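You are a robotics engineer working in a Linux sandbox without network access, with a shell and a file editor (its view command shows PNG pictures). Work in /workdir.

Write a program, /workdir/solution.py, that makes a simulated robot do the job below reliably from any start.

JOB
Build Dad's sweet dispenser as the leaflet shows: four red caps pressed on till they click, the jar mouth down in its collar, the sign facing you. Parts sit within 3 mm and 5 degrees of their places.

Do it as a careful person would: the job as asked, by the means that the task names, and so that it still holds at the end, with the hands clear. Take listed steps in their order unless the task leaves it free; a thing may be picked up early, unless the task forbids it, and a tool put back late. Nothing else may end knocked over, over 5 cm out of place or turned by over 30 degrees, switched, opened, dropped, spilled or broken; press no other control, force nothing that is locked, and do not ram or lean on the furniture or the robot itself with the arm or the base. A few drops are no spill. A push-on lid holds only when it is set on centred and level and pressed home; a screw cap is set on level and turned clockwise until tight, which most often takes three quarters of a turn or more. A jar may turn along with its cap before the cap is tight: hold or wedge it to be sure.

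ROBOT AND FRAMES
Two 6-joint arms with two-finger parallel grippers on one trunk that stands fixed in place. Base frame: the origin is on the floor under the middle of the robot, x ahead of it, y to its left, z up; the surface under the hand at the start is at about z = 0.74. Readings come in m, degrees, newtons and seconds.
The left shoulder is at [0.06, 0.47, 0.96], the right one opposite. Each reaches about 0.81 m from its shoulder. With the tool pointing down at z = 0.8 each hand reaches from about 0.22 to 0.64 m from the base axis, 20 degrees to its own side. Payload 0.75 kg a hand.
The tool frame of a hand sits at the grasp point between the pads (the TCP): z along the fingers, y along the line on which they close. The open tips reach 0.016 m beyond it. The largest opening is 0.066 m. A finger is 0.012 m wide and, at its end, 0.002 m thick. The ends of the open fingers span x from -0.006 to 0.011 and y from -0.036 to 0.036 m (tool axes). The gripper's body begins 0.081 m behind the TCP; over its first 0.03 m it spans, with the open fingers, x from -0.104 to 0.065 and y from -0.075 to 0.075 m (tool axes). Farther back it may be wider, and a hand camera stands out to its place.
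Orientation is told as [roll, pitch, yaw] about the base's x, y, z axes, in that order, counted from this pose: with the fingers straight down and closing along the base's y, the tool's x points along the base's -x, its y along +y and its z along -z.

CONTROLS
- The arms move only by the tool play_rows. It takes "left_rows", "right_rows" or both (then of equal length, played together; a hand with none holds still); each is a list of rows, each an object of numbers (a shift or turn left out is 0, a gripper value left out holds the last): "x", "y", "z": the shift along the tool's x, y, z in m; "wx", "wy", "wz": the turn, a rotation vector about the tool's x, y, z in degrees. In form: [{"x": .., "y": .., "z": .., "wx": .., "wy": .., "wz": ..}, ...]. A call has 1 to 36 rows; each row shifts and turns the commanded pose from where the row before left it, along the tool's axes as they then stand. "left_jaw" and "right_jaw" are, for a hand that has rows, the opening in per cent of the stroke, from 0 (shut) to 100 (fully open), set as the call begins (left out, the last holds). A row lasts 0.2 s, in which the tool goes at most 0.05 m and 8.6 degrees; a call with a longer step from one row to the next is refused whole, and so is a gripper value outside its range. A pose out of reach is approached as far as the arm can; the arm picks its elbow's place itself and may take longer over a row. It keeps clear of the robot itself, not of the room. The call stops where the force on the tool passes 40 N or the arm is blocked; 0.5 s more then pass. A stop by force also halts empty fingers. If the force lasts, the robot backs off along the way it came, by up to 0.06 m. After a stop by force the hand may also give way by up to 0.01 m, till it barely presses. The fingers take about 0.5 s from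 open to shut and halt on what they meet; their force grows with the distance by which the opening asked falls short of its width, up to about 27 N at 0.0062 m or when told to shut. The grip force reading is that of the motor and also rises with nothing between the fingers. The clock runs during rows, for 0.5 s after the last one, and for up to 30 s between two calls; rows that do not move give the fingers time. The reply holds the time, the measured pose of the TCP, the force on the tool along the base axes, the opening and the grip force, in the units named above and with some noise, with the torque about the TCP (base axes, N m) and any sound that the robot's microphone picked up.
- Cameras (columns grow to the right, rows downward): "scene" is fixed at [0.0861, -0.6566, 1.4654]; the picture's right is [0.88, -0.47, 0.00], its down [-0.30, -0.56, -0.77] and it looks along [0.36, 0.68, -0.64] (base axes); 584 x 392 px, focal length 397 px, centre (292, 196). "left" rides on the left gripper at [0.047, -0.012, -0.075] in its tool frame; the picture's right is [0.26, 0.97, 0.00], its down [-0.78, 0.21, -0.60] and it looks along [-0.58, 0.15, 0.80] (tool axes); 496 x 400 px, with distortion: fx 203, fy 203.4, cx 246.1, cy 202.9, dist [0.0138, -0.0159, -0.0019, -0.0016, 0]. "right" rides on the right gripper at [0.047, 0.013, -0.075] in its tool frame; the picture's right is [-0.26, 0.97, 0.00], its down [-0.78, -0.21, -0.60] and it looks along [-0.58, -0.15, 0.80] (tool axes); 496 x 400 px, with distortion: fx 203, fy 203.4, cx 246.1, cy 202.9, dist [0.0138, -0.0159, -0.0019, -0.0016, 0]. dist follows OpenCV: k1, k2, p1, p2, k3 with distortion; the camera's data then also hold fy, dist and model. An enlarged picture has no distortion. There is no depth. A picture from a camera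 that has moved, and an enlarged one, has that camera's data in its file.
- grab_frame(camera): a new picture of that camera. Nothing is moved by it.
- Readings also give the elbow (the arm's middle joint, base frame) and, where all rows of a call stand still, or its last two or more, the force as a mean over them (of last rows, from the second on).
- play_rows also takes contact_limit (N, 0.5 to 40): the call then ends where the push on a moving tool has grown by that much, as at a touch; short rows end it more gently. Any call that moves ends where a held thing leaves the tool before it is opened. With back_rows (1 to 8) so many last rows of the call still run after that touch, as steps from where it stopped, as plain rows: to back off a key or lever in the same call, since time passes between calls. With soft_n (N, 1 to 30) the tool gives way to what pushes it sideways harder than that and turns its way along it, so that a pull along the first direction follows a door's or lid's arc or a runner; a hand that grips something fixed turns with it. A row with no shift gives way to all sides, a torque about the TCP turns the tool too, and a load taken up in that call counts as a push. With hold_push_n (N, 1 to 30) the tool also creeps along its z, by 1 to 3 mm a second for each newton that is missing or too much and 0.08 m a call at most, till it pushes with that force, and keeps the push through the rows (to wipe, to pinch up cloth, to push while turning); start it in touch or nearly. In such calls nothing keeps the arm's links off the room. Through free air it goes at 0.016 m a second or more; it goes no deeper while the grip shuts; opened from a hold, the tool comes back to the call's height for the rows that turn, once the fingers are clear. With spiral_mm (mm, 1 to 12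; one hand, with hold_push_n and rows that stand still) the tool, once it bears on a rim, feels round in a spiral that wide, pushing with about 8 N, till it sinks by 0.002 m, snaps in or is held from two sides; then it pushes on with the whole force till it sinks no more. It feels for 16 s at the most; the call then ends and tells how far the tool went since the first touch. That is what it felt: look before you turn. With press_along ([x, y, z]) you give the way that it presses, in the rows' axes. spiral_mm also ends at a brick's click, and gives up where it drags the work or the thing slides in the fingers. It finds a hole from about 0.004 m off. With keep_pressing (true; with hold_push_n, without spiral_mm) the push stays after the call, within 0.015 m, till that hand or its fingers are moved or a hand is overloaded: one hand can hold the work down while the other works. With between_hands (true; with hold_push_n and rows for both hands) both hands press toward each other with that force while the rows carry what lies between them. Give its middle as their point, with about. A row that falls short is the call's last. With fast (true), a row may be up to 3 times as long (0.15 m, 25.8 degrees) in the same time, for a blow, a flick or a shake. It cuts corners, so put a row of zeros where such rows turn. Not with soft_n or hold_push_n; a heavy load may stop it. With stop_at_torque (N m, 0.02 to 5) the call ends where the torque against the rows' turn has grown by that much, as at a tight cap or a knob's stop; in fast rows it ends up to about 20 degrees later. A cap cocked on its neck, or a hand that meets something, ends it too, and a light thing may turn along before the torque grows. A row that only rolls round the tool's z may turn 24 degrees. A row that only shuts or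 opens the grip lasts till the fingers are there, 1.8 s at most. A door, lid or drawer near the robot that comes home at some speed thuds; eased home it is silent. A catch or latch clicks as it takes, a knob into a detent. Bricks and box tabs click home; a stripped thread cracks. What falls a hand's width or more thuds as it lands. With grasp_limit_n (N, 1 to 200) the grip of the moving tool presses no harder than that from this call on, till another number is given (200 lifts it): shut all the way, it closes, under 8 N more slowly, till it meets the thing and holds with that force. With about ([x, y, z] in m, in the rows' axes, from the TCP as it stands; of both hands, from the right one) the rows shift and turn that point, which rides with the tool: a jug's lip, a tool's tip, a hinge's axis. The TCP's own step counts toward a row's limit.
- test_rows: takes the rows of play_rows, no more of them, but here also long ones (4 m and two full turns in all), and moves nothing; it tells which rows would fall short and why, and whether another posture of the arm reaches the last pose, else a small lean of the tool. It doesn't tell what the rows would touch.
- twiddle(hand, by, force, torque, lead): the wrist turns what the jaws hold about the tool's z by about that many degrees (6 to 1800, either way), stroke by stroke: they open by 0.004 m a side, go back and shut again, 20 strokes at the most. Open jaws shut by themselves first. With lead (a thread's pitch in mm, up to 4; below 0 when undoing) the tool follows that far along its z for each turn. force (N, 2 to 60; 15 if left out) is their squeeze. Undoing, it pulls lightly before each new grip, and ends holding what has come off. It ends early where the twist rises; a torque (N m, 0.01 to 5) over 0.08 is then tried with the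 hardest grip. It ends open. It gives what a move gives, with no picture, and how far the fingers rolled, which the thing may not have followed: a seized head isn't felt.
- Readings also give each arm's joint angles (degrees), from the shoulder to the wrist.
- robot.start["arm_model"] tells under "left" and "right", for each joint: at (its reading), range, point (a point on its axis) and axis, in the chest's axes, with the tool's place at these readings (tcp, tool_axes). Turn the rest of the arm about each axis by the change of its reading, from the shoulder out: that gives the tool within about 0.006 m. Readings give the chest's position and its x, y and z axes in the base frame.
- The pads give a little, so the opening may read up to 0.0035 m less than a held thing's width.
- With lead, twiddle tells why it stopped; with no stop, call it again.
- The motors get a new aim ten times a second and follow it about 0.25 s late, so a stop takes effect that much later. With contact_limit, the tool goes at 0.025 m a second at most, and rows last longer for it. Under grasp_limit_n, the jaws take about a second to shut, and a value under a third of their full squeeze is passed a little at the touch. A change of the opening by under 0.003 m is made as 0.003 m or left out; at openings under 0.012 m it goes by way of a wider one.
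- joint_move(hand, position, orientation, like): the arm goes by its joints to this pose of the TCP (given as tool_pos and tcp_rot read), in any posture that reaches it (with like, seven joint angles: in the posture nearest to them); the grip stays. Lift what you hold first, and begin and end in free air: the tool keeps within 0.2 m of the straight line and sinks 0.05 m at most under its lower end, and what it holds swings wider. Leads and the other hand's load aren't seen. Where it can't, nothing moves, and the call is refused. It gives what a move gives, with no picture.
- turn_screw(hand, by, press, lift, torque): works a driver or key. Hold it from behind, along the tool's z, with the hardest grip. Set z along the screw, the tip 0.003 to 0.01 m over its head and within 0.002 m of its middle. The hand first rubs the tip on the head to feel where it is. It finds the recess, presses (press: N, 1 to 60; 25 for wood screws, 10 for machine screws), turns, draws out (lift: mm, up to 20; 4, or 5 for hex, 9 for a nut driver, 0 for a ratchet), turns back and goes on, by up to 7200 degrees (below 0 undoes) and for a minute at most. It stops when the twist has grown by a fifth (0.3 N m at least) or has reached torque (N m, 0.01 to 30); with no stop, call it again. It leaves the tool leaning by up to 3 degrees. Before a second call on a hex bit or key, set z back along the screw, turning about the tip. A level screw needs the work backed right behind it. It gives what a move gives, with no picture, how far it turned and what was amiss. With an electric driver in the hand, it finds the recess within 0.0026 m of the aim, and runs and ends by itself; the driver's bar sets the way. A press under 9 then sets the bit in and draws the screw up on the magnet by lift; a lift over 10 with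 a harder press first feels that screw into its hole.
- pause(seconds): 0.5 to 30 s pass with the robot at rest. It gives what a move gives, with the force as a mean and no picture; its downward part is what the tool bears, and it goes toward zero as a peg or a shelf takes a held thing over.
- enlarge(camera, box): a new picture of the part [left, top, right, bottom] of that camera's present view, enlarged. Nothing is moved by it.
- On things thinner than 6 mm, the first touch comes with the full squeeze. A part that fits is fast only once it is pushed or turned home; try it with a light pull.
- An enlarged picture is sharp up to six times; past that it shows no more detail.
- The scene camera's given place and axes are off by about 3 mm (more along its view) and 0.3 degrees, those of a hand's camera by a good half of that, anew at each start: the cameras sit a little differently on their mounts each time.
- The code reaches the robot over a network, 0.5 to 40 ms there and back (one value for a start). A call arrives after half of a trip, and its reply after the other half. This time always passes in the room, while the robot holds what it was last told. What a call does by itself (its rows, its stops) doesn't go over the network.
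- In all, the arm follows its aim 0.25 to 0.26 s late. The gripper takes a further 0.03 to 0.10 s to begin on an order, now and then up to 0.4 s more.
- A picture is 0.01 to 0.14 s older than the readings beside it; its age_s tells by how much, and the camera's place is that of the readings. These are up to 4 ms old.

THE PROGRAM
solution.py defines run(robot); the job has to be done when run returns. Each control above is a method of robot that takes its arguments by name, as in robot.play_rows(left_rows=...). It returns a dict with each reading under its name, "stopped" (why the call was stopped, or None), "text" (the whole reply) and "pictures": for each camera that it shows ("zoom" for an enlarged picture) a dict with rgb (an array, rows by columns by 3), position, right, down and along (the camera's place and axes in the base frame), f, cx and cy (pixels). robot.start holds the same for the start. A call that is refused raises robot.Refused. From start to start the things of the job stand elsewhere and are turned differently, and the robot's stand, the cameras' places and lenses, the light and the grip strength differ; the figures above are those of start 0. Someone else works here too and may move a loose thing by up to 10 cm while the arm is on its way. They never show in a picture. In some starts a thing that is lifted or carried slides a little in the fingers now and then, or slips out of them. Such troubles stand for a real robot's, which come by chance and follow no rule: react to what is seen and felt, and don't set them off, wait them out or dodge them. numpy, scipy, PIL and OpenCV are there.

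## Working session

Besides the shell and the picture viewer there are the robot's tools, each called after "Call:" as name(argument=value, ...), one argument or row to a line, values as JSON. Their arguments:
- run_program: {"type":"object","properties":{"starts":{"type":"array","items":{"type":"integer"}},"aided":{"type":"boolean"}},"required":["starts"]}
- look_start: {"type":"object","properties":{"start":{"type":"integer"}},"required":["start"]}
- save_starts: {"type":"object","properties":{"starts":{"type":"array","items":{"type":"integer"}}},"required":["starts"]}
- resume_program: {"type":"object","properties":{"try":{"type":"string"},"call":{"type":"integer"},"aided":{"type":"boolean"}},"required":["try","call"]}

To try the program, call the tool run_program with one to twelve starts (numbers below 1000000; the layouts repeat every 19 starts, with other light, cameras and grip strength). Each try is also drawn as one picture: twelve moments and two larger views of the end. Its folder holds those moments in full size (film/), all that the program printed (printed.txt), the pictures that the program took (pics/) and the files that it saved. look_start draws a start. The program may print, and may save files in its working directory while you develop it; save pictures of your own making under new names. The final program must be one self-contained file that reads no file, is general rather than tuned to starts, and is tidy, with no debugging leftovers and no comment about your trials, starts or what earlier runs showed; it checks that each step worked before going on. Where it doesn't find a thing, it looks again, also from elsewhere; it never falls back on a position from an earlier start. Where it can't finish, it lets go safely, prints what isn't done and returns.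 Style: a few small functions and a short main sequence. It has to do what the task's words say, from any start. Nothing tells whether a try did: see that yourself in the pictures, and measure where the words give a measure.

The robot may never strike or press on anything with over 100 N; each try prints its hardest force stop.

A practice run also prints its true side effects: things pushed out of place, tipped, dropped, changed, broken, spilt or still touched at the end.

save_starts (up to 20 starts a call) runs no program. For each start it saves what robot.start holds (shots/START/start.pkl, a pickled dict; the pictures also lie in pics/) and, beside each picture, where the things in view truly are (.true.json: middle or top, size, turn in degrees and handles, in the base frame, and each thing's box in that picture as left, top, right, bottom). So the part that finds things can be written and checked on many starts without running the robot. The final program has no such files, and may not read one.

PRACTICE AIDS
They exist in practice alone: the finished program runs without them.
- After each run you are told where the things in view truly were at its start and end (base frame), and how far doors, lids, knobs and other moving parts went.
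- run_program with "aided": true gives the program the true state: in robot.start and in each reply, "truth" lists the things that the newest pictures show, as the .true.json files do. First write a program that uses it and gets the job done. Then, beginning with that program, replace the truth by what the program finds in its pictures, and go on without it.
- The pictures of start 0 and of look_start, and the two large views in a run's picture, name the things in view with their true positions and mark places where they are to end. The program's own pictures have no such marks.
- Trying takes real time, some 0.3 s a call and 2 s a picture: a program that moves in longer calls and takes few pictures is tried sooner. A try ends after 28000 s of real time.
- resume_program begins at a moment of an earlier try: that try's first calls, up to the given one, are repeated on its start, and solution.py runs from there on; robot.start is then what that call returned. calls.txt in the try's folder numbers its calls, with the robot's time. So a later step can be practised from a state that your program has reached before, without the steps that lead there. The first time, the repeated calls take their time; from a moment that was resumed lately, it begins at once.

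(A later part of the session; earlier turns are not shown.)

```bash
cd /workdir; cat src/p7_job.py src/p8_main.py
```

```text
# ------------------------------------------------------------------------------------ handling

ASKEW = (3, 3, 3, 0.5, 0.5, 0.5)
SETTLED = (1.5, 1.5, 2, 2, 2, 2)
HOME = 2.5


def note(*words):
    pass


def draw_back(arm, distance):
    arm.slide(backed(arm.pose, distance), 25)


def reach_in(arm, tool, away):
    """Go down the tool's axis to a pose, correcting on the way; draws back if something is in the way."""
    for distance, allowed in ((max(away / 2, 16), 12), (7, 11), (0, 9), (0, 7), (0, 4.5)):
        if norm(six(inv(backed(tool, distance)) @ arm.pose)[:3]) > (1.3 if allowed > 5 else 3):
            arm.slide(backed(tool, distance), free=False)
            if (arm.pose - arm.bound_for)[2, 3] > allowed:
                draw_back(arm, away - distance + 10)
                raise Stuck("something is in the way of the %s hand" % arm.name)
            arm.learn()


def grasp(bench, arm, thing, grip, gap):
    """Look at a thing from close by, and close the fingers on it."""
    planned, tool = thing.pose, thing.pose @ grip.tool
    away = stand_off(thing, planned, tool)
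    park(bench, arm.other)
    if arm.gap < FULL_GAP - 3:
        arm.jaw(FULL_GAP)
    go_to(bench, arm, backed(tool, away))
    if not look_again(bench, arm, thing):
        raise Stuck("the %s is not where it was" % thing.name, thing)
    if norm(thing.corners - apply(planned, thing.shape.corners)).max() > 9:
        raise Stuck("the %s does not stand as planned" % thing.name)
    if gap < FULL_GAP:
        arm.jaw(gap)
    reach_in(arm, thing.pose @ grip.tool, away)
    note("grasp", thing.name, six(inv(thing.pose @ grip.tool) @ arm.pose))
    arm.jaw(0)
    note(" gap", arm.gap, grip.width, (arm.pose - arm.bound_for)[:3, 3])
    if not grip.width - PAD_GIVE < arm.gap < grip.width + 3:
        arm.jaw(gap)
        draw_back(arm, away)
        raise Stuck("the fingers missed the %s" % thing.name)


def pick(bench, arm, part, grip):
    """Take a part and lift it out of where it stands."""
    part.grips_tried.append(grip.tool)
    grasp(bench, arm, part, grip, min(FULL_GAP, grip.width + 16))
    along_pads = six(pose(-PAD) @ inv(arm.pose) @ part.pose @ grip.tool @ pose(PAD)) * [1, 0, 1, 0, 1, 0]
    arm.hold.local, part.local, part.parent = pose(PAD) @ from_six(along_pads), pose(-PAD) @ inv(grip.tool), arm.hold
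    arm.load, arm.grip, arm.sounds, arm.goal = part, grip, [], arm.told_joints
    arm.slide(raised(arm.pose, 35), 8)


def post_watcher(bench, arm, seat):
    """Bring the other hand to a new place from which it sees the held part go into a seat, across the pads if it can."""
    part, watcher, tool = arm.load, arm.other, seat.handover @ inv(arm.carried)
    points = apply(raised(seat.pose, seat.depth + 4), part.shape.points[part.shape.points[:, 2].argsort()[::3]])
    foot, weights = points[:len(points) // 4].mean(0), np.linspace(1, 0.2, len(points))
    ways = (tool, backed(tool, 90), raised(tool, seat.depth - seat.glide + HOVER), arm.pose)
    busy = bench.standing() + [shape for T in ways for shape in arm.body(arm.solve(T), FULL_GAP)]
    covers = [(t.shape, t.pose) for t in bench.known() if not t.kind.clear and t is not part] + arm.body(arm.solve(ways[2]), arm.gap)
    options, own_sight = [], foot - (tool @ arm.eye)[:3, 3]
    for distance, lean, sideways in itertools.product((240, 300, 380), (25, 40, 55), span(45, 15)):
        T = lookout(watcher, foot, distance, lean, sideways, 0)
        if watcher.room(T) > 5:
            eye = (T @ watcher.eye)[:3, 3]
            hidden = np.any([shape.hides(apply(inv(P), eye), apply(inv(P), points)) for shape, P in covers], axis=0)
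            crossing = (np.sin(np.radians(angle(foot - eye, own_sight))) + abs(unit(foot - eye) @ tool[:3, 1])) / 2
            stale = watcher.watching and angle(foot - eye, foot - (watcher.pose @ watcher.eye)[:3, 3]) < 30
            options.append((np.average(hidden, weights=weights) - crossing + distance / 1000 + stale, T))
    for _, T in sorted(options, key=lambda option: option[0]):
        if clearance(watcher.body(watcher.solve(T), watcher.gap), busy) >= 30:
            travel(bench, watcher, T)
            watcher.watching = True
            return


def look_at_seat(bench, arm, part, seat):
    """Pictures of a part and its seat from this hand and from its watcher, aligned with what bears the seat."""
    around = apply(seat.pose, part.shape.corners + 15 * np.sign(part.shape.corners) * [1, 1, 0])
    own, *others = [hand.picture(np.vstack([part.corners, around]), 1.25) for hand in (arm, arm.other) if hand is arm or hand.watching]
    seen = align(bench, own, seat.parent, seat.parent, AT_REST)
    others = [view for view in others if align(bench, view, seat.parent, view, ASKEW)]
    if not seen and not others:
        raise Stuck("the %s is not where it was" % seat.parent.name, seat.parent)
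    return [own] + others


def in_hand(arm):
    """How freely a held part may have moved: along the pads rather than across them, and a sheet most of all."""
    return {arm.hold: (3, 0.5, 3, 0.15, 3, 0.15) if arm.load.kind in SHEETS else (3, 1, 3, 1, 3, 1)}


def find_in_hand(bench, arm, views):
    """Fit the held part; where it has slid or turned between the pads, search for it there."""
    part, before = arm.load, arm.hold.local
    results = [(fit(views, [part], in_hand(arm), bench.known()), arm.hold.local)]
    if results[0][0] < 0.8:
        turns = [arm.pose @ before @ pose(turn=Y * turn) @ part.local for turn in span(24, 3)]
        shifts = grid(13, 1.3)[:, [0, 2, 1]] @ arm.pose[:3, :3].T
        for T in [T for view in views for T in rank_poses(view, part, turns, shifts, spread_for(view, part.middle, 1.3), 3)]:
            arm.hold.put(T @ inv(part.local), arm)
            results.append((fit(views, [part], in_hand(arm), bench.known()) - 0.08, arm.hold.local))
    score, arm.hold.local = max(results, key=lambda result: result[0])
    note("  in hand", np.array([r[0] for r in results]) * 10, six(inv(before) @ arm.hold.local))
    if score < 0.35:
        arm.hold.local = before
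        raise Stuck("the %s is not seen in the hand" % part.name)


def rise(part, seat):
    """How far the highest corner of a part is over its place in a seat."""
    return (part.corners - apply(seat.pose, part.shape.corners))[:, 2].max()


def watch(bench, arm, seat):
    """Refine the poses of the held part and of its seat from pictures; gives the part's rise."""
    part = arm.load
    before = arm.hold.local  # note
    views = look_at_seat(bench, arm, part, seat)
    find_in_hand(bench, arm, views)
    hosts = [t for t in bench.riding(seat.parent) if t.kind is seat.host]
    loose = {**in_hand(arm), seat.parent: NEARLY, **{view: NEARLY[:5] + (0.3,) for view in views[1:]}}
    fit(views, [part] + hosts, loose, bench.known())
    note(" watch", len(views), agreement([Edges(v, part, bench.known()) for v in views]) * 10, six(inv(before) @ arm.hold.local), "at", six(inv(seat.pose) @ part.pose), "rise", rise(part, seat))
    return rise(part, seat)


def lower(arm, target, height, free=True):
    """Bring the held part to a height over a pose."""
    arm.slide(raised(target, height) @ inv(arm.carried), 8, free)
    note("  lower %.1f" % height, six(inv(target) @ arm.load.pose))


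def sweeps(arm, wide):
    """A pattern of shifts, one a row: fast along the line on which the fingers close, and slowly across it."""
    rows = int(6 * np.ceil(1.4 * wide)) or 2
    k, closing = np.arange(1, rows + 1), unit(arm.pose[:2, 1])
    return wide * (np.outer(np.sin(k * np.pi / 3), closing) + np.outer(0.7 * np.sin(2 * np.pi * k / rows), closing[::-1] * [-1, 1]))


def let_down(arm, target, rim, end, widest=3.0):
    """Let the held part down to a height over a pose, keeping it in line, and most slowly at the rim of its seat.

    Where it stalls it is pressed lightly and swept about, ever wider, till it sinks or that is given up.
    """
    part, aimed, slack = arm.load, np.inf, 11.0
    for _ in range(40):
        miss = np.r_[(target - part.pose)[:3, 3], six(target @ inv(part.pose))[3:]]
        height, inside = -miss[2], -miss[2] < rim - 3
        taken_up = np.clip(height - aimed, 0, slack) if height > rim + 1.5 else 0
        aimed, slack = min(aimed + taken_up, height), slack - taken_up
        pressed = height - aimed
        note("  creep %.1f" % aimed, six(inv(target) @ part.pose))
        if height < end or arm.clicked or pressed > (10 if inside and height > HOME else 4):
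            return
        drop = np.clip(max((aimed - rim - 1) / 2, min(rim - height - 1, (aimed - end) / 2, 6 - pressed)), 0.8, 5)
        wide = min((pressed + 0.5) / (1 + inside), widest) if pressed > 0.7 and height > HOME else 0
        step = np.r_[0.7 * miss[:2], -drop, np.clip(0.5 * miss[3:5], -0.3, 0.3), 0.7 * miss[5]]
        arm.creep(apply(part.pose, Z * part.shape.corners[:, 2].min()), step, sweeps(arm, wide), inside and height > 8)
        aimed -= drop


def press_till_click(arm, point, most):
    """Push a point of the tool straight down, harder and harder, till a cap clicks or the tool slips past it."""
    aim = start = arm.pose
    try:
        for force in range(4, most, 3):
            if arm.clicked or (start - arm.pose)[2, 3] > 8:
                break
            arm.press(aim, apply(arm.pose, point), -force * Z)
            aim = pose(0.5 * (start - arm.pose)[:3, 3] * [1, 1, 0]) @ aim
            note("  press", force, (arm.pose - start)[:3, 3], arm.reply[arm.name + "_contact_force"])
    except Stuck as trouble:
        print(trouble)
    arm.relax()


def tamp(bench, arm, cap, seat):
    """Press a cap home with the shut fingertips, where it was too tight for the grip on its sides."""
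    for _ in range(3):
        inspect(bench, arm, cap, seat)
        tip = TIP + X * np.clip(-25 * arm.pose[2, 0], -4, 4)
        tool = pose(apply(cap.pose, 16 * Z) - apply(arm.pose, tip)) @ arm.pose
        arm.jaw(0)
        for height in (16, 9, 5, 3):
            arm.slide(raised(tool, height), 8)
        arm.slide(raised(tool, -1), 8, False)
        press_till_click(arm, tip, 36)
        arm.slide(raised(arm.pose, 25))
        arm.jaw(FULL_GAP)
        if arm.clicked:
            return
    if not arm.sounds:
        cap.put(cap.pose)
        raise Stuck("the %s does not click" % cap.name)


def insert(bench, arm, seat):
    """Line the held part up over a seat and let it in.

    Where it stays on the rim it is lifted and tried again, a little further to the side to which it has tipped.
    """
    part, rim, aside = arm.load, seat.depth, np.zeros(3)
    travel(bench, arm, way_out(bench, arm, raised(seat.pose, rim + HOVER) @ inv(arm.carried)))
    for attempt in range(6):
        if attempt % 2 == 0:
            post_watcher(bench, arm, seat)
            watch(bench, arm, seat)
        lower(arm, seat.pose, rim + 12, attempt == 0)
        watch(bench, arm, seat)
        tool = raised(seat.handover, 3) @ inv(arm.carried)
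        if arm.room(tool) < 0 or clearance(arm.body(arm.solve(tool), arm.gap), bench.standing()) < 0:
            break
        let_down(arm, pose(aside) @ seat.pose, rim, max(rim - 3.5, 1), 2.5 + attempt / 2)
        if arm.clicked or watch(bench, arm, seat) < max(rim - 1, HOME):
            let_down(arm, seat.pose, rim, seat.glide + 1)
            if arm.clicked or watch(bench, arm, seat) < 4 + 1.3 * seat.glide:
                return
        if angle(part.pose[:3, 2], Z) > 2.5:
            aside = 0.7 * aside + 0.8 * unit(part.pose[:3, 2] * [1, 1, 0])
        arm.relax()
        arm.slide(raised(arm.pose, max(rim + 3 - rise(part, seat), 4)), 8, False)
    lower(arm, seat.pose, rim + HOVER, False)
    raise Stuck("the %s does not go in" % part.name)


def set_down(bench, arm, target):
    """Put the held part down on a free spot and let go."""
    part = arm.load
    go_to(bench, arm, raised(target, HOVER) @ inv(arm.carried))
    find_in_hand(bench, arm, [arm.picture(part.corners, 1.4)])
    lower(arm, target, 12)
    let_down(arm, target, 0, -4, 0)
    release(bench, arm, bench.upright(part))


def release(bench, arm, T, parent=None):
    """Let go of the part, which comes to rest at T, opening as wide as there is room for, and draw back."""
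    part, gaps = arm.load, np.minimum(arm.grip.width + np.array([23, 17, 12, 7.5]), FULL_GAP)
    arm.relax()
    arm.jaw(next((gap for gap in gaps if clearance(fingers(raised(arm.pose, 4), gap), bench.standing()) > 2.5), gaps[-1]))
    part.put(T, parent)
    arm.load, arm.goal = None, arm.told_joints
    draw_back(arm, stand_off(part, T, arm.pose))
    arm.jaw(FULL_GAP)


def inspect(bench, arm, part, seat):
    """Look whether a part that was let go of sits right down in its seat; if not, it counts as loose again."""
    part.put(seat.pose)
    views, results = look_at_seat(bench, arm, part, seat), []
    for height in np.arange(0, seat.depth + 6, 3.0):
        part.put(raised(seat.pose, height))
        results.append((fit(views, [part], {part: SETTLED}, bench.known()) - 0.08 * (height > 0), part.pose))
        if results[0][0] > 0.8:
            break
    score, T = max(results, key=lambda result: result[0])
    off = six(inv(seat.pose) @ T)
    note("inspect", part.name, np.array([r[0] for r in results]) * 10, off)
    part.put(T)
    if score < 0.5 - 0.15 * part.kind.clear:
        raise Stuck("the %s is not in its place" % part.name, part)
    if norm(off[:3]) > 3.5 or norm(off[3:5]) > 5:
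        raise Stuck("the %s does not sit right" % part.name)
    part.put(seat.pose, seat.parent)


def move_part(bench, part, regrip):
    """Take a part to its seat, or to a spot from which another grip takes it there."""
    bench.level_base()
    move = plan_move(bench, part, regrip)
    arm, seat = move.arm, move.seat
    note("plan", part.name, move.arm.name, bool(seat and seat.parent is bench.base), "%.1f" % move.cost, six(move.grip.tool))
    if arm.load is None:
        pick(bench, arm, part, move.grip)
    if seat is None:
        return set_down(bench, arm, move.target)
    try:
        insert(bench, arm, seat)
    except Stuck:
        if arm.holds or norm((part.pose - seat.pose)[:2, 3]) > 8:
            raise
        print("The %s has slipped out over its place." % part.name)
    if part.kind is CAP and arm.holds:
        press_till_click(arm, arm.carried[:3, 3], 17)
    release(bench, arm, seat.pose, seat.parent)
    if not arm.clicked:
        (tamp if part.kind is CAP else inspect)(bench, arm, part, seat)


def install(bench, part):
    """Move a part till it is in its seat; one that is still in a hand from a failed try is gripped anew."""
    if part.local is None:
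        search(bench, part)
    for moves in range(5):
        if part not in bench.loose():
            return
        move_part(bench, part, moves == 0)
    raise Stuck("no grip takes the %s to its place" % part.name)


def review(bench):
    """Look the dispenser over from both sides; the parts that do not show in their places count as lost."""
    views, corners = [], np.vstack([t.corners for t in bench.riding(bench.base)])
    for arm, sideways in itertools.product(bench.arms, (0, 35)):
        park(bench, arm.other)
        if go_and_see(bench, arm, bench.base.middle + 70 * Z, 300, 35, sideways * arm.side):
            view = arm.picture(corners)
            views += [view] if align(bench, view, bench.base, view, ASKEW) else []
    for part in bench.parts:
        edges = [Edges(view, part, bench.known()) for view in views]
        scores = [agreement([e]) for e in edges if len(e.ids) > 15]
        note("review", part.name, np.array(scores) * 10, [len(e.ids) for e in edges])
        if scores and max(scores) < 0.1:
            part.local, part.parent = None, None


# ------------------------------------------------------------------------------------ the base


def plan_drag(bench, target):
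    """The move that takes the base as far as may be towards a pose. Only the land between the mortises turns it."""
    base = bench.base
    for share in (1, 0.7, 0.4, 0.2):
        end, best = between(base.pose, target, share), Move(np.inf)
        grips = [g for g in all_grips(base) if g.width > 20 or abs(yaw_of(inv(base.pose) @ end)) < 4]
        for arm in bench.arms:
            smooth = [g for g in grips if all(strain(arm, [between(base.pose, end, s) @ g.tool for s in (a, a + 0.34)]) < np.inf
                                              for a in (0, 0.33, 0.66))]
            for grip in smooth:
                grip.rank = 0 if grip.width > 20 else 10
            move = best_move([arm], Station(bench, base, [base.pose], 0, 12), Station(bench, base, [end], 0, 12), smooth, best.cost)
            best = move if move.arm else best
        if best.arm:
            return best
    raise Stuck("the base is out of reach")


def drag(bench, move):
    """Grip the base and slide it to a pose in short steps; the command runs ahead by as much as the arm trails."""
    arm, base, gap, turns = move.arm, bench.base, move.grip.width + 12, move.grip.width > 20
    grasp(bench, arm, base, move.grip, gap)
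    start, command = base.pose, arm.pose
    count = int(max(norm((move.target - start)[:2, 3]) / 20, abs(yaw_of(inv(start) @ move.target)) / 12)) + 1
    for k in range(1, count + 6):
        before, way = arm.pose, between(start, move.target, min(k / count, 1))
        miss, turn = (way - base.pose)[:3, 3] * [1, 1, 0], turns * yaw_of(inv(base.pose) @ way)
        if k > count and norm(miss) < 5 and abs(turn) < 2.5:
            break
        about = base.pose[:3, 3] + (command - arm.pose)[:3, 3]
        command = pose(about + 0.8 * miss, Z * 0.8 * turn) @ pose(-about) @ command
        if norm((command - arm.pose)[:3, 3]) > 100 or arm.room(command) < -6:
            break
        arm.slide(command, 8, False)
        guess = arm.pose @ inv(before) @ base.pose
        base.put(flat(*guess[:2, 3], base.pose[2, 3], yaw_of(guess)))
        seen = k % 2 or look_again(bench, arm, base, 21)
        note(" drag", seen, six(base.pose), miss, turn, (arm.pose - command)[:3, 3], arm.gap)
        if not seen:
            break
    arm.relax()
    arm.jaw(gap)
    arm.goal = arm.told_joints
    draw_back(arm, 60)
    arm.jaw(FULL_GAP)
    if not look_again(bench, arm, base, 21):
        raise Stuck("the base is not where it was", base)


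def bring_base(bench):
    """Slide the base to the front of the mat, where both hands reach it, with its front to the robot."""
    for _ in range(8):
        goal, middle = base_goal(bench)
        (x, y), turn = bench.base.pose[:2, 3], wrap(yaw_of(goal) - yaw_of(bench.base.pose))
        if norm(goal[:2, 3] - (x, y)) < 14 and abs(turn) < 5:
            return
        if abs(turn) > 20:
            centred = abs(y - middle) < 8 and x < goal[0, 3] + 40
            goal = flat(goal[0, 3] + 10, middle, goal[2, 3], yaw_of(bench.base.pose) + centred * np.clip(turn, -100, 100))
        move = plan_drag(bench, goal)
        note("plan drag", move.arm.name, move.cost, move.grip.width, six(move.grip.tool), six(move.target))
        drag(bench, move)
    raise Stuck("the base does not get to its place")


# ------------------------------------------------------------------------------------ the job


def free_hands(bench):
    """Take both hands up and away; gives the parts that have fallen from them."""
    fallen = []
    for arm in sorted(bench.arms, key=lambda a: a.pose[2, 3]):
        part = arm.load
        if part and arm.clicked:
            release(bench, arm, bench.seats(part)[0].pose, bench.base)
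        elif part and not arm.holds:
            part.put(bench.upright(part))
            arm.load = None
            fallen.append(part)
        arm.relax()
        if arm.load is None and arm.gap < FULL_GAP - 3:
            arm.jaw(arm.gap + 10)
        arm.slide(way_out(bench, arm, arm.pose), 8)
        park(bench, arm)
        if arm.load is None:
            arm.jaw(FULL_GAP)
    return fallen


def persist(bench, step, *parts):
    """Do a step; after a mishap, look where things are now and try again."""
    trouble = None
    for attempt in range(7):
        try:
            if trouble:
                lost = free_hands(bench) + [thing for thing in [trouble.thing] if thing]
                if attempt == 3 and step is not calibrate:
                    survey(bench)
                for thing in lost:
                    search(bench, thing)
            return step(bench, *parts)
        except Stuck as stuck:
            note("STUCK", stuck)
            print("Mishap:", stuck)
            trouble = stuck
    raise trouble


def let_go(bench):
    """Put back whatever a hand still holds, and clear both hands away."""
    for _ in range(4):
        try:
            free_hands(bench)
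            for part in [arm.load for arm in bench.arms if arm.load]:
                move_part(bench, part, True)
            free_hands(bench)
            return
        except Stuck as stuck:
            print("Mishap:", stuck)


def run(robot):
    bench = Bench(robot)
    try:
        for step in (calibrate, survey, bring_base):
            persist(bench, step)
        for _ in range(3):
            for part in bench.parts:
                persist(bench, install, part)
            persist(bench, review)
            if not bench.loose():
                break
    except Stuck as trouble:
        print("Stopped:", trouble)
    let_go(bench)
    print("Not in place: " + ", ".join(part.name for part in bench.loose()) if bench.loose() else "The dispenser is built.")
```

```bash
cd /workdir; cat src/p1_geo.py src/p2_kit.py
```

```text
"""Builds the sweet dispenser of the leaflet with two arms and their hand cameras.

Lengths are in mm and angles in degrees; a pose is a 4 x 4 matrix. Every part has an edge model
that is found and tracked in the pictures. The oak base also serves to calibrate the arms.
"""
import itertools
import re

import cv2
import numpy as np
from scipy.optimize import least_squares
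from scipy.spatial import ConvexHull
from scipy.spatial.transform import Rotation

# ------------------------------------------------------------------------------------ poses


def pose(shift=(0, 0, 0), turn=(0, 0, 0)):
    """A pose from a shift and a rotation vector."""
    T = np.eye(4)
    T[:3, :3] = cv2.Rodrigues(np.radians(np.array(turn, float)))[0]
    T[:3, 3] = shift
    return T


def flat(x, y, z, yaw=0.0):
    return pose((x, y, z), (0, 0, yaw))


def inv(T):
    out = np.eye(4)
    out[:3, :3] = T[:3, :3].T
    out[:3, 3] = -T[:3, :3].T @ T[:3, 3]
    return out


def apply(T, points):
    return np.asarray(points, float) @ T[:3, :3].T + T[:3, 3]


def six(T):
    """The shift and the rotation vector of a pose."""
    return np.r_[T[:3, 3], Rotation.from_matrix(T[:3, :3]).as_rotvec(degrees=True)]


def from_six(values):
    return pose(values[:3], values[3:])


def raised(T, height):
    return pose((0, 0, height)) @ T


def between(A, B, share):
    return A @ from_six(share * six(inv(A) @ B))


def yaw_of(T):
    return np.degrees(np.arctan2(T[1, 0] - T[0, 1], T[0, 0] + T[1, 1]))


def angle(a, b):
    return np.degrees(np.arccos(np.clip(unit(a) @ unit(b), -1, 1)))


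def wrap(degrees, period=360.0):
    return (degrees + period / 2) % period - period / 2


def norm(v):
    return np.linalg.norm(v, axis=-1)


def unit(v):
    return np.asarray(v, float) / (norm(v) + 1e-12)


def span(reach, step):
    """Even steps from -reach to reach."""
    count = int(round(reach / step))
    return np.arange(-count, count + 1) * step


X, Y, Z = np.eye(3)

# ------------------------------------------------------------------------------------ shapes


def box(x, y, z):
    """Corners of a box; each side is a (low, high) pair or a half width."""
    return np.array(list(itertools.product(*[(-s, s) if np.isscalar(s) else s for s in (x, y, z)])), float)


def lathe(profile, at=(0, 0, 0), axis=2, sides=32):
    """Corners of a turned solid with a profile of (radius, height) pairs."""
    a = np.arange(sides) * 2 * np.pi / sides
    rings = [np.c_[r * np.cos(a), r * np.sin(a), np.full(sides, h)] for r, h in profile]
    return np.roll(np.vstack(rings), axis - 2, axis=1) + at


def rod(radius, low, high, at=(0, 0, 0), axis=2, sides=32):
    return lathe([(radius, low), (radius, high)], at, axis, sides)


def rounded(half_x, half_y, radius, z):
    """A ring of corners: a rectangle with round corners at height z."""
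    a = np.radians((np.arange(4)[:, None] * 90 + np.linspace(0, 90, 6)).ravel())
    sx, sy = np.repeat([1, -1, -1, 1], 6), np.repeat([1, 1, -1, -1], 6)
    return np.c_[sx * (half_x - radius) + radius * np.cos(a), sy * (half_y - radius) + radius * np.sin(a), np.full(24, z)]


class Solid:
    """A convex solid: its face planes, and its edges with the normals beside them."""

    def __init__(self, corners):
        hull = ConvexHull(corners)
        self.corners, self.planes = corners, np.unique(hull.equations.round(5), axis=0)
        edges = {}
        for face, (ids, others) in enumerate(zip(hull.simplices, hull.neighbors)):
            for k, other in enumerate(others):
                n1, n2 = hull.equations[face, :3], hull.equations[other, :3]
                if n1 @ n2 < 0.9999:
                    edges[tuple(sorted(np.delete(ids, k)))] = (n1, n2)
        self.edges = [(corners[i], corners[j], *edges[i, j]) for i, j in sorted(edges)]

    def distance(self, points):
        """Signed distance, nearly; below 0 inside."""
        return (self.planes[:, :3] @ points.T + self.planes[:, 3:]).max(0)

    def crossing(self, eye, rays, grow):
        """Where rays enter and leave the solid, as parts of their length."""
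        slope = self.planes[:, :3] @ rays.T
        slope[np.abs(slope) < 1e-9] = 1e-9
        t = (grow - self.planes[:, :3] @ eye - self.planes[:, 3])[:, None] / slope
        return np.where(slope < 0, t, -np.inf).max(0), np.where(slope > 0, t, np.inf).min(0)


class Shape:
    """Convex solids with convex cuts, and points along all edges that a camera may see."""

    def __init__(self, adds, cuts=(), step=2.53):
        self.adds, self.cuts = [Solid(c) for c in adds], [Solid(c) for c in cuts]
        self.corners = np.vstack(adds)
        self.middle = (self.corners.min(0) + self.corners.max(0)) / 2
        self.radius = norm(self.corners - self.middle).max()
        rows = []
        for solid in self.adds + self.cuts:
            for a, b, n1, n2 in solid.edges:
                smooth, length = n1 @ n2 > 0.88, norm(b - a)
                count = 0 if smooth and solid in self.cuts else int(length / step) + 1
                rows += [np.r_[a + (k + 0.5) / count * (b - a), (b - a) / length, n1, n2, smooth, length / count]
                         for k in range(count)]
        rows = np.array(rows)
        across = np.cross(rows[:, 3:6], rows[:, 6:9])
        filled = sum(self.holds(rows[:, :3] + 0.15 * (np.cos(a) * rows[:, 6:9] + np.sin(a) * across)).astype(int)
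                     for a in (np.arange(16) + 0.5) * np.pi / 8)
        rows = rows[(filled > 0) & (filled < 16) & ((filled != 8) | (rows[:, 12] > 0))]
        self.points, self.along, self.n1, self.n2 = rows[:, 0:3], rows[:, 3:6], rows[:, 6:9], rows[:, 9:12]
        self.smooth, self.length = rows[:, 12] > 0, rows[:, 13]
        self.walls = [np.array([p for p in cut.planes if self.backs(cut, p)]) for cut in self.cuts]

    def backs(self, cut, plane):
        """Whether there is material behind this face of a cut."""
        face = cut.corners[np.abs(cut.corners @ plane[:3] + plane[3]) < 0.01]
        return self.holds((0.9 * face + 0.1 * face.mean(0)) + 0.3 * plane[:3]).any()

    def holds(self, points):
        inside = np.any([s.distance(points) < 0 for s in self.adds], axis=0)
        for cut in self.cuts:
            inside &= cut.distance(points) > 0
        return inside

    def distance(self, points):
        """Signed distance, nearly; below 0 inside."""
        distance = np.min([s.distance(points) for s in self.adds], axis=0)
        for walls in self.walls:
            distance = np.maximum(distance, -(walls[:, :3] @ points.T + walls[:, 3:]).max(0))
        return distance

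    def hides(self, eye, points, grow=-0.1):
        """Which of the points lie behind this shape as seen from the eye (all in its frame)."""
        rays = points - eye
        cuts = [c.crossing(eye, rays, 0.1) for c in self.cuts]
        hidden = np.zeros(len(points), bool)
        for solid in self.adds:
            enter, leave = solid.crossing(eye, rays, grow)
            enter, leave = np.maximum(enter, 0), np.minimum(leave, 0.999)
            for t in [enter] + [out for _, out in cuts]:
                solid_here = (t >= enter) & (t < leave)
                for a, b in cuts:
                    solid_here &= (t < a) | (t >= b)
                hidden |= solid_here
        return hidden

    def outline(self, eye, most=10000):
        """Indices of the edge points that show from the eye, thinned out evenly."""
        rays = self.points - eye
        rim = (rays * self.n1).sum(1) * (rays * self.n2).sum(1) < 0
        ids = np.flatnonzero(~self.smooth | rim)
        ids = ids[::len(ids) // most + 1]
        return ids[~self.hides(eye, self.points[ids])]


class Node:
    """Something that has a pose, in the room or riding on a parent."""

    def __init__(self, local=None, parent=None):
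        self.local, self.parent = local, parent

    @property
    def pose(self):
        return self.local if self.parent is None else self.parent.pose @ self.local

    def put(self, T, parent=None):
        self.local, self.parent = T if parent is None else inv(parent.pose) @ T, parent

    def chain(self):
        return [self] + ([] if self.parent is None else self.parent.chain())

# ------------------------------------------------------------------------------------ the kit
# Each part's frame is that of the finished dispenser: x to the right, y to the back, z up.

TABLE, TRAY_FLOOR, BASE_THICK, RACK_DEPTH = 740.0, 6.0, 30.0, 12.0
BOTH = (-1, 1)
OAK, PINE, BIRCH, GLASS = (0.33, -0.3, 0.28), (0.22, -0.31, 0.26), (0.1, -0.17, 0.2), (-0.2, 0.03, 0.2)
TEAL, RED, GREY = (-0.65, 0.08, 0.4), (0.95, -0.06, 0.45), (0.03, 0.03, 0.19)


class Kind:
    """What is known of one sort of part.

    tint, patches: its colour, and points of its body that show it.
    grips: (point, closing axis, width) for the pads.
    twins: turns about z that leave it the same.
    depth: how far it goes into its seat.
    """

    def __init__(self, shape, tint, patches, grips=(), twins=(0,), depth=0.0, clear=False):
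        self.shape, self.tint, self.patches = shape, tint, np.array(patches, float)
        self.grips, self.twins, self.depth, self.clear = grips, twins, depth, clear

    def colour(self, logs):
        """How well pixels, given as logarithms, have this kind's tint: (red - green, blue - green, tolerance)."""
        if self.tint is None:
            return np.ones(logs.shape[:-1], np.float32)
        off = np.hypot(logs[..., 0] - logs[..., 1] - self.tint[0], logs[..., 2] - logs[..., 1] - self.tint[1])
        return np.exp(-(off / self.tint[2]) ** 4)


class Thing(Node):
    """A part, the base or a tray. A part has a seat, given from the base."""

    def __init__(self, name, kind, seat=None):
        super().__init__()
        self.name, self.kind, self.shape, self.seat = name, kind, kind.shape, seat
        self.grips_tried = []

    @property
    def corners(self):
        return apply(self.pose, self.shape.corners)

    @property
    def middle(self):
        return apply(self.pose, self.shape.middle)


class Seat(Node):
    """Where a part goes, on the base or a tray: how deep it goes in there, and the kind of thing that takes it.

    A sheet that is well into deep grooves is left to glide down the rest of them.
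    """

    def __init__(self, local, parent, depth, host):
        super().__init__(local, parent)
        self.depth, self.host, self.glide = depth, host, 28.0 if depth > 50 else 0.0

    @property
    def handover(self):
        """The pose at which the hand lets go."""
        return raised(self.pose, self.glide)


def peg(radius, tip, low, high, x, y):
    return lathe([(radius, low), (radius, high - 2.3), (tip, high)], (x, y, 0), sides=16)


def grips_round(height, width):
    return [((0, 0, height), pose(turn=Z * yaw)[:3, 0], width) for yaw in range(0, 180, 15)]


def sheet(half_width, height, tint, twins, depth, clear=False):
    return Kind(Shape([box(half_width, 2, (0, height))]), tint, box(half_width - 8, 0.1, (22, height - 8)),
                [((x, 0, height - 13), Y, 4) for x in (0, -11, 11)], twins, depth, clear)


def tray(fittings, slots):
    rim = [box(150, (s * 141, s * 145), (0, 14)) for s in BOTH] + [box((s * 146, s * 150), 145, (0, 14)) for s in BOTH]
    patches = [(x, y, TRAY_FLOOR) for x in span(130, 65) for y in span(125, 62)]
    return Kind(Shape([box(150, 145, (0, TRAY_FLOOR))] + rim + fittings, slots, step=4.1), BIRCH, patches)


ANY_TURN = tuple(range(0, 360, 15))
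BASE = Kind(Shape([box(100, 85, (-28, 0))] + [peg(3.7, 2.9, 0, 9.5, 0, y) for y in (5, 45)],
                  [box((s * 34 - 9.5, s * 34 + 9.5), (-17.5, 67.5), (-12, 0)) for s in BOTH]
                  + [rod(23.8, -5, 0, (0, -51, 0)), box((40.5, 91.5), (-64.5, -59.5), (-10, 0))]),
            OAK, box(75, 65, (0, 0)), [((0, y, -4), X, 49) for y in (15, 0, 30)] + [((0, 5, 9.5), a, 7.4) for _, a, _ in grips_round(0, 0)])
CHUTE = Kind(Shape([np.array([(x, y, z) for x in (-24, 24) for y, z in ((-42, 0), (42, 0), (42, 37.8), (-42, 12))])]),
             TEAL, box(15, 32, (8, 10)), [((0, 8, 12), X, 48)], depth=9.5)
BOARD = Kind(Shape([box(8.9, 41.9, (0, 112))] + [peg(3, 1.9, 112, 132.5, 0, 20 * s) for s in BOTH],
                   [box((3.7, 8.9), (s * 31.65, s * 36.75), (52, 112)) for s in BOTH] + [box(8.9, 5.7, (81, 112))]),
             PINE, box(3, 25, (30, 95)), [((0, 0, 72), X, 17.8)], depth=12)
DRUM = Kind(Shape([rod(23, -23.8, 23.8, axis=0), rod(4.9, -46, 48, axis=0, sides=16),
                   lathe([(14, 48), (16, 50), (16, 59), (14, 61)], axis=0)]),
            RED, box((52, 57), 5, 5), [((x, 0, 0), Y, 46) for x in (4, -4, 12)], depth=49)
PANE = sheet(29.5, 59.5, None, (0, 180), 60, clear=True)
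PANEL = sheet(29.5, 59.5, TEAL, (0, 180), 60)
SIGN = sheet(25, 46, GREY, (0,), 10)
PLATE = Kind(Shape([box(46, 42, (0, 11.9)), rod(28.5, 11.9, 26)],
                   [rod(24.4, 11.9, 26), rod(18, 0, 11.9)] + [rod(3.85, 0, 11.9, (34 * a, 20 * b, 0), sides=16) for a in BOTH for b in BOTH]),
             PINE, box(38, 34, (11, 11)), grips_round(20, 57), (0, 180), 20.5)
CAP = Kind(Shape([lathe([(8, 0), (8, 12), (7.8, 12.9), (7.2, 13.7), (5.7, 14.8), (2.7, 15.8), (0, 16)], sides=24)]),
           RED, box(3, 3, (5, 11)), grips_round(10.5, 16), ANY_TURN, 8.6)
JAR = Kind(Shape([np.vstack([rounded(25.1, 25.1, 9.1, 95), rounded(27, 27, 11, 92.4), rounded(27, 27, 11, 28.7), rod(22.6, 16.2, 16.2)]),
                  rod(22.6, 0, 16.2)]),
           GLASS, box(14, 14, (40, 80)), [((0, 0, 74), a, 54) for a in (X, Y)], (0, 90, 180, 270), 14, clear=True)
DISH = Kind(Shape([lathe([(20.8, 0), (27, 17)])], [lathe([(20, 1.4), (26.6, 17)])]),
            GREY, box(12, 12, (5, 12)), grips_round(14.5, 54), ANY_TURN, 5)
WOODWORK_TRAY = tray([box((-121, -10), (16.5, 123.5), (6, 17.5))] + [box((x - 4.8, x + 4.8), (-89, -63), (6, 38)) for x in (11, 80)],
                     [box((x - 9.5, x + 9.5), (27.5, 112.5), (10, 17.5)) for x in (-100, -30)]
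                     + [box((x - 4.8, x + 4.8), (-81.7, -70.3), (28, 38)) for x in (11, 80)])
FITTINGS_TRAY = tray([box(135, (93, 117), (6, 22))],
                     [box((x - half, x + half), (102.4, 107.6), (10, 22)) for x, half in ((-92, 26), (0, 30.5), (92, 30.5))])
SHEETS = (PANEL, SIGN, PANE)
WOODWORK, FITTINGS = (BOARD, DRUM, CHUTE, DISH), SHEETS + (PLATE, CAP, JAR)
HOSTS = {DRUM: BOARD, PANE: BOARD, PANEL: BOARD, PLATE: BOARD, CAP: BOARD, JAR: PLATE}
RACK_SLOTS = {BOARD: [(-100, 70, 10), (-30, 70, 10)], DRUM: [(45.5, -76, 33)],
              PANE: [(92, 105, 10), (0, 105, 10)], PANEL: [(0, 105, 10), (92, 105, 10)], SIGN: [(-92, 105, 10)]}


def leaflet_parts():
    """The parts in the order of the leaflet's steps."""
    caps = [Thing("cap %d" % (k + 1), CAP, flat(x, y, 111.9)) for k, (x, y) in enumerate(((-34, 45), (-34, 5), (34, 45), (34, 5)))]
    return [Thing("chute", CHUTE, flat(0, 25, 0)), Thing("right side board", BOARD, flat(34, 25, -12, 180)),
            Thing("left side board", BOARD, flat(-34, 25, -12)), Thing("drum", DRUM, flat(0, 25, 73.9)),
            Thing("acrylic pane", PANE, flat(0, -9.2, 40)), Thing("back panel", PANEL, flat(0, 59.2, 40)),
            Thing("top plate", PLATE, flat(0, 25, 100)), *caps, Thing("jar", JAR, flat(0, 25, 111.9)),
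            Thing("dish", DISH, flat(0, -51, -5)), Thing("sign", SIGN, flat(66, -62, -10))]
```

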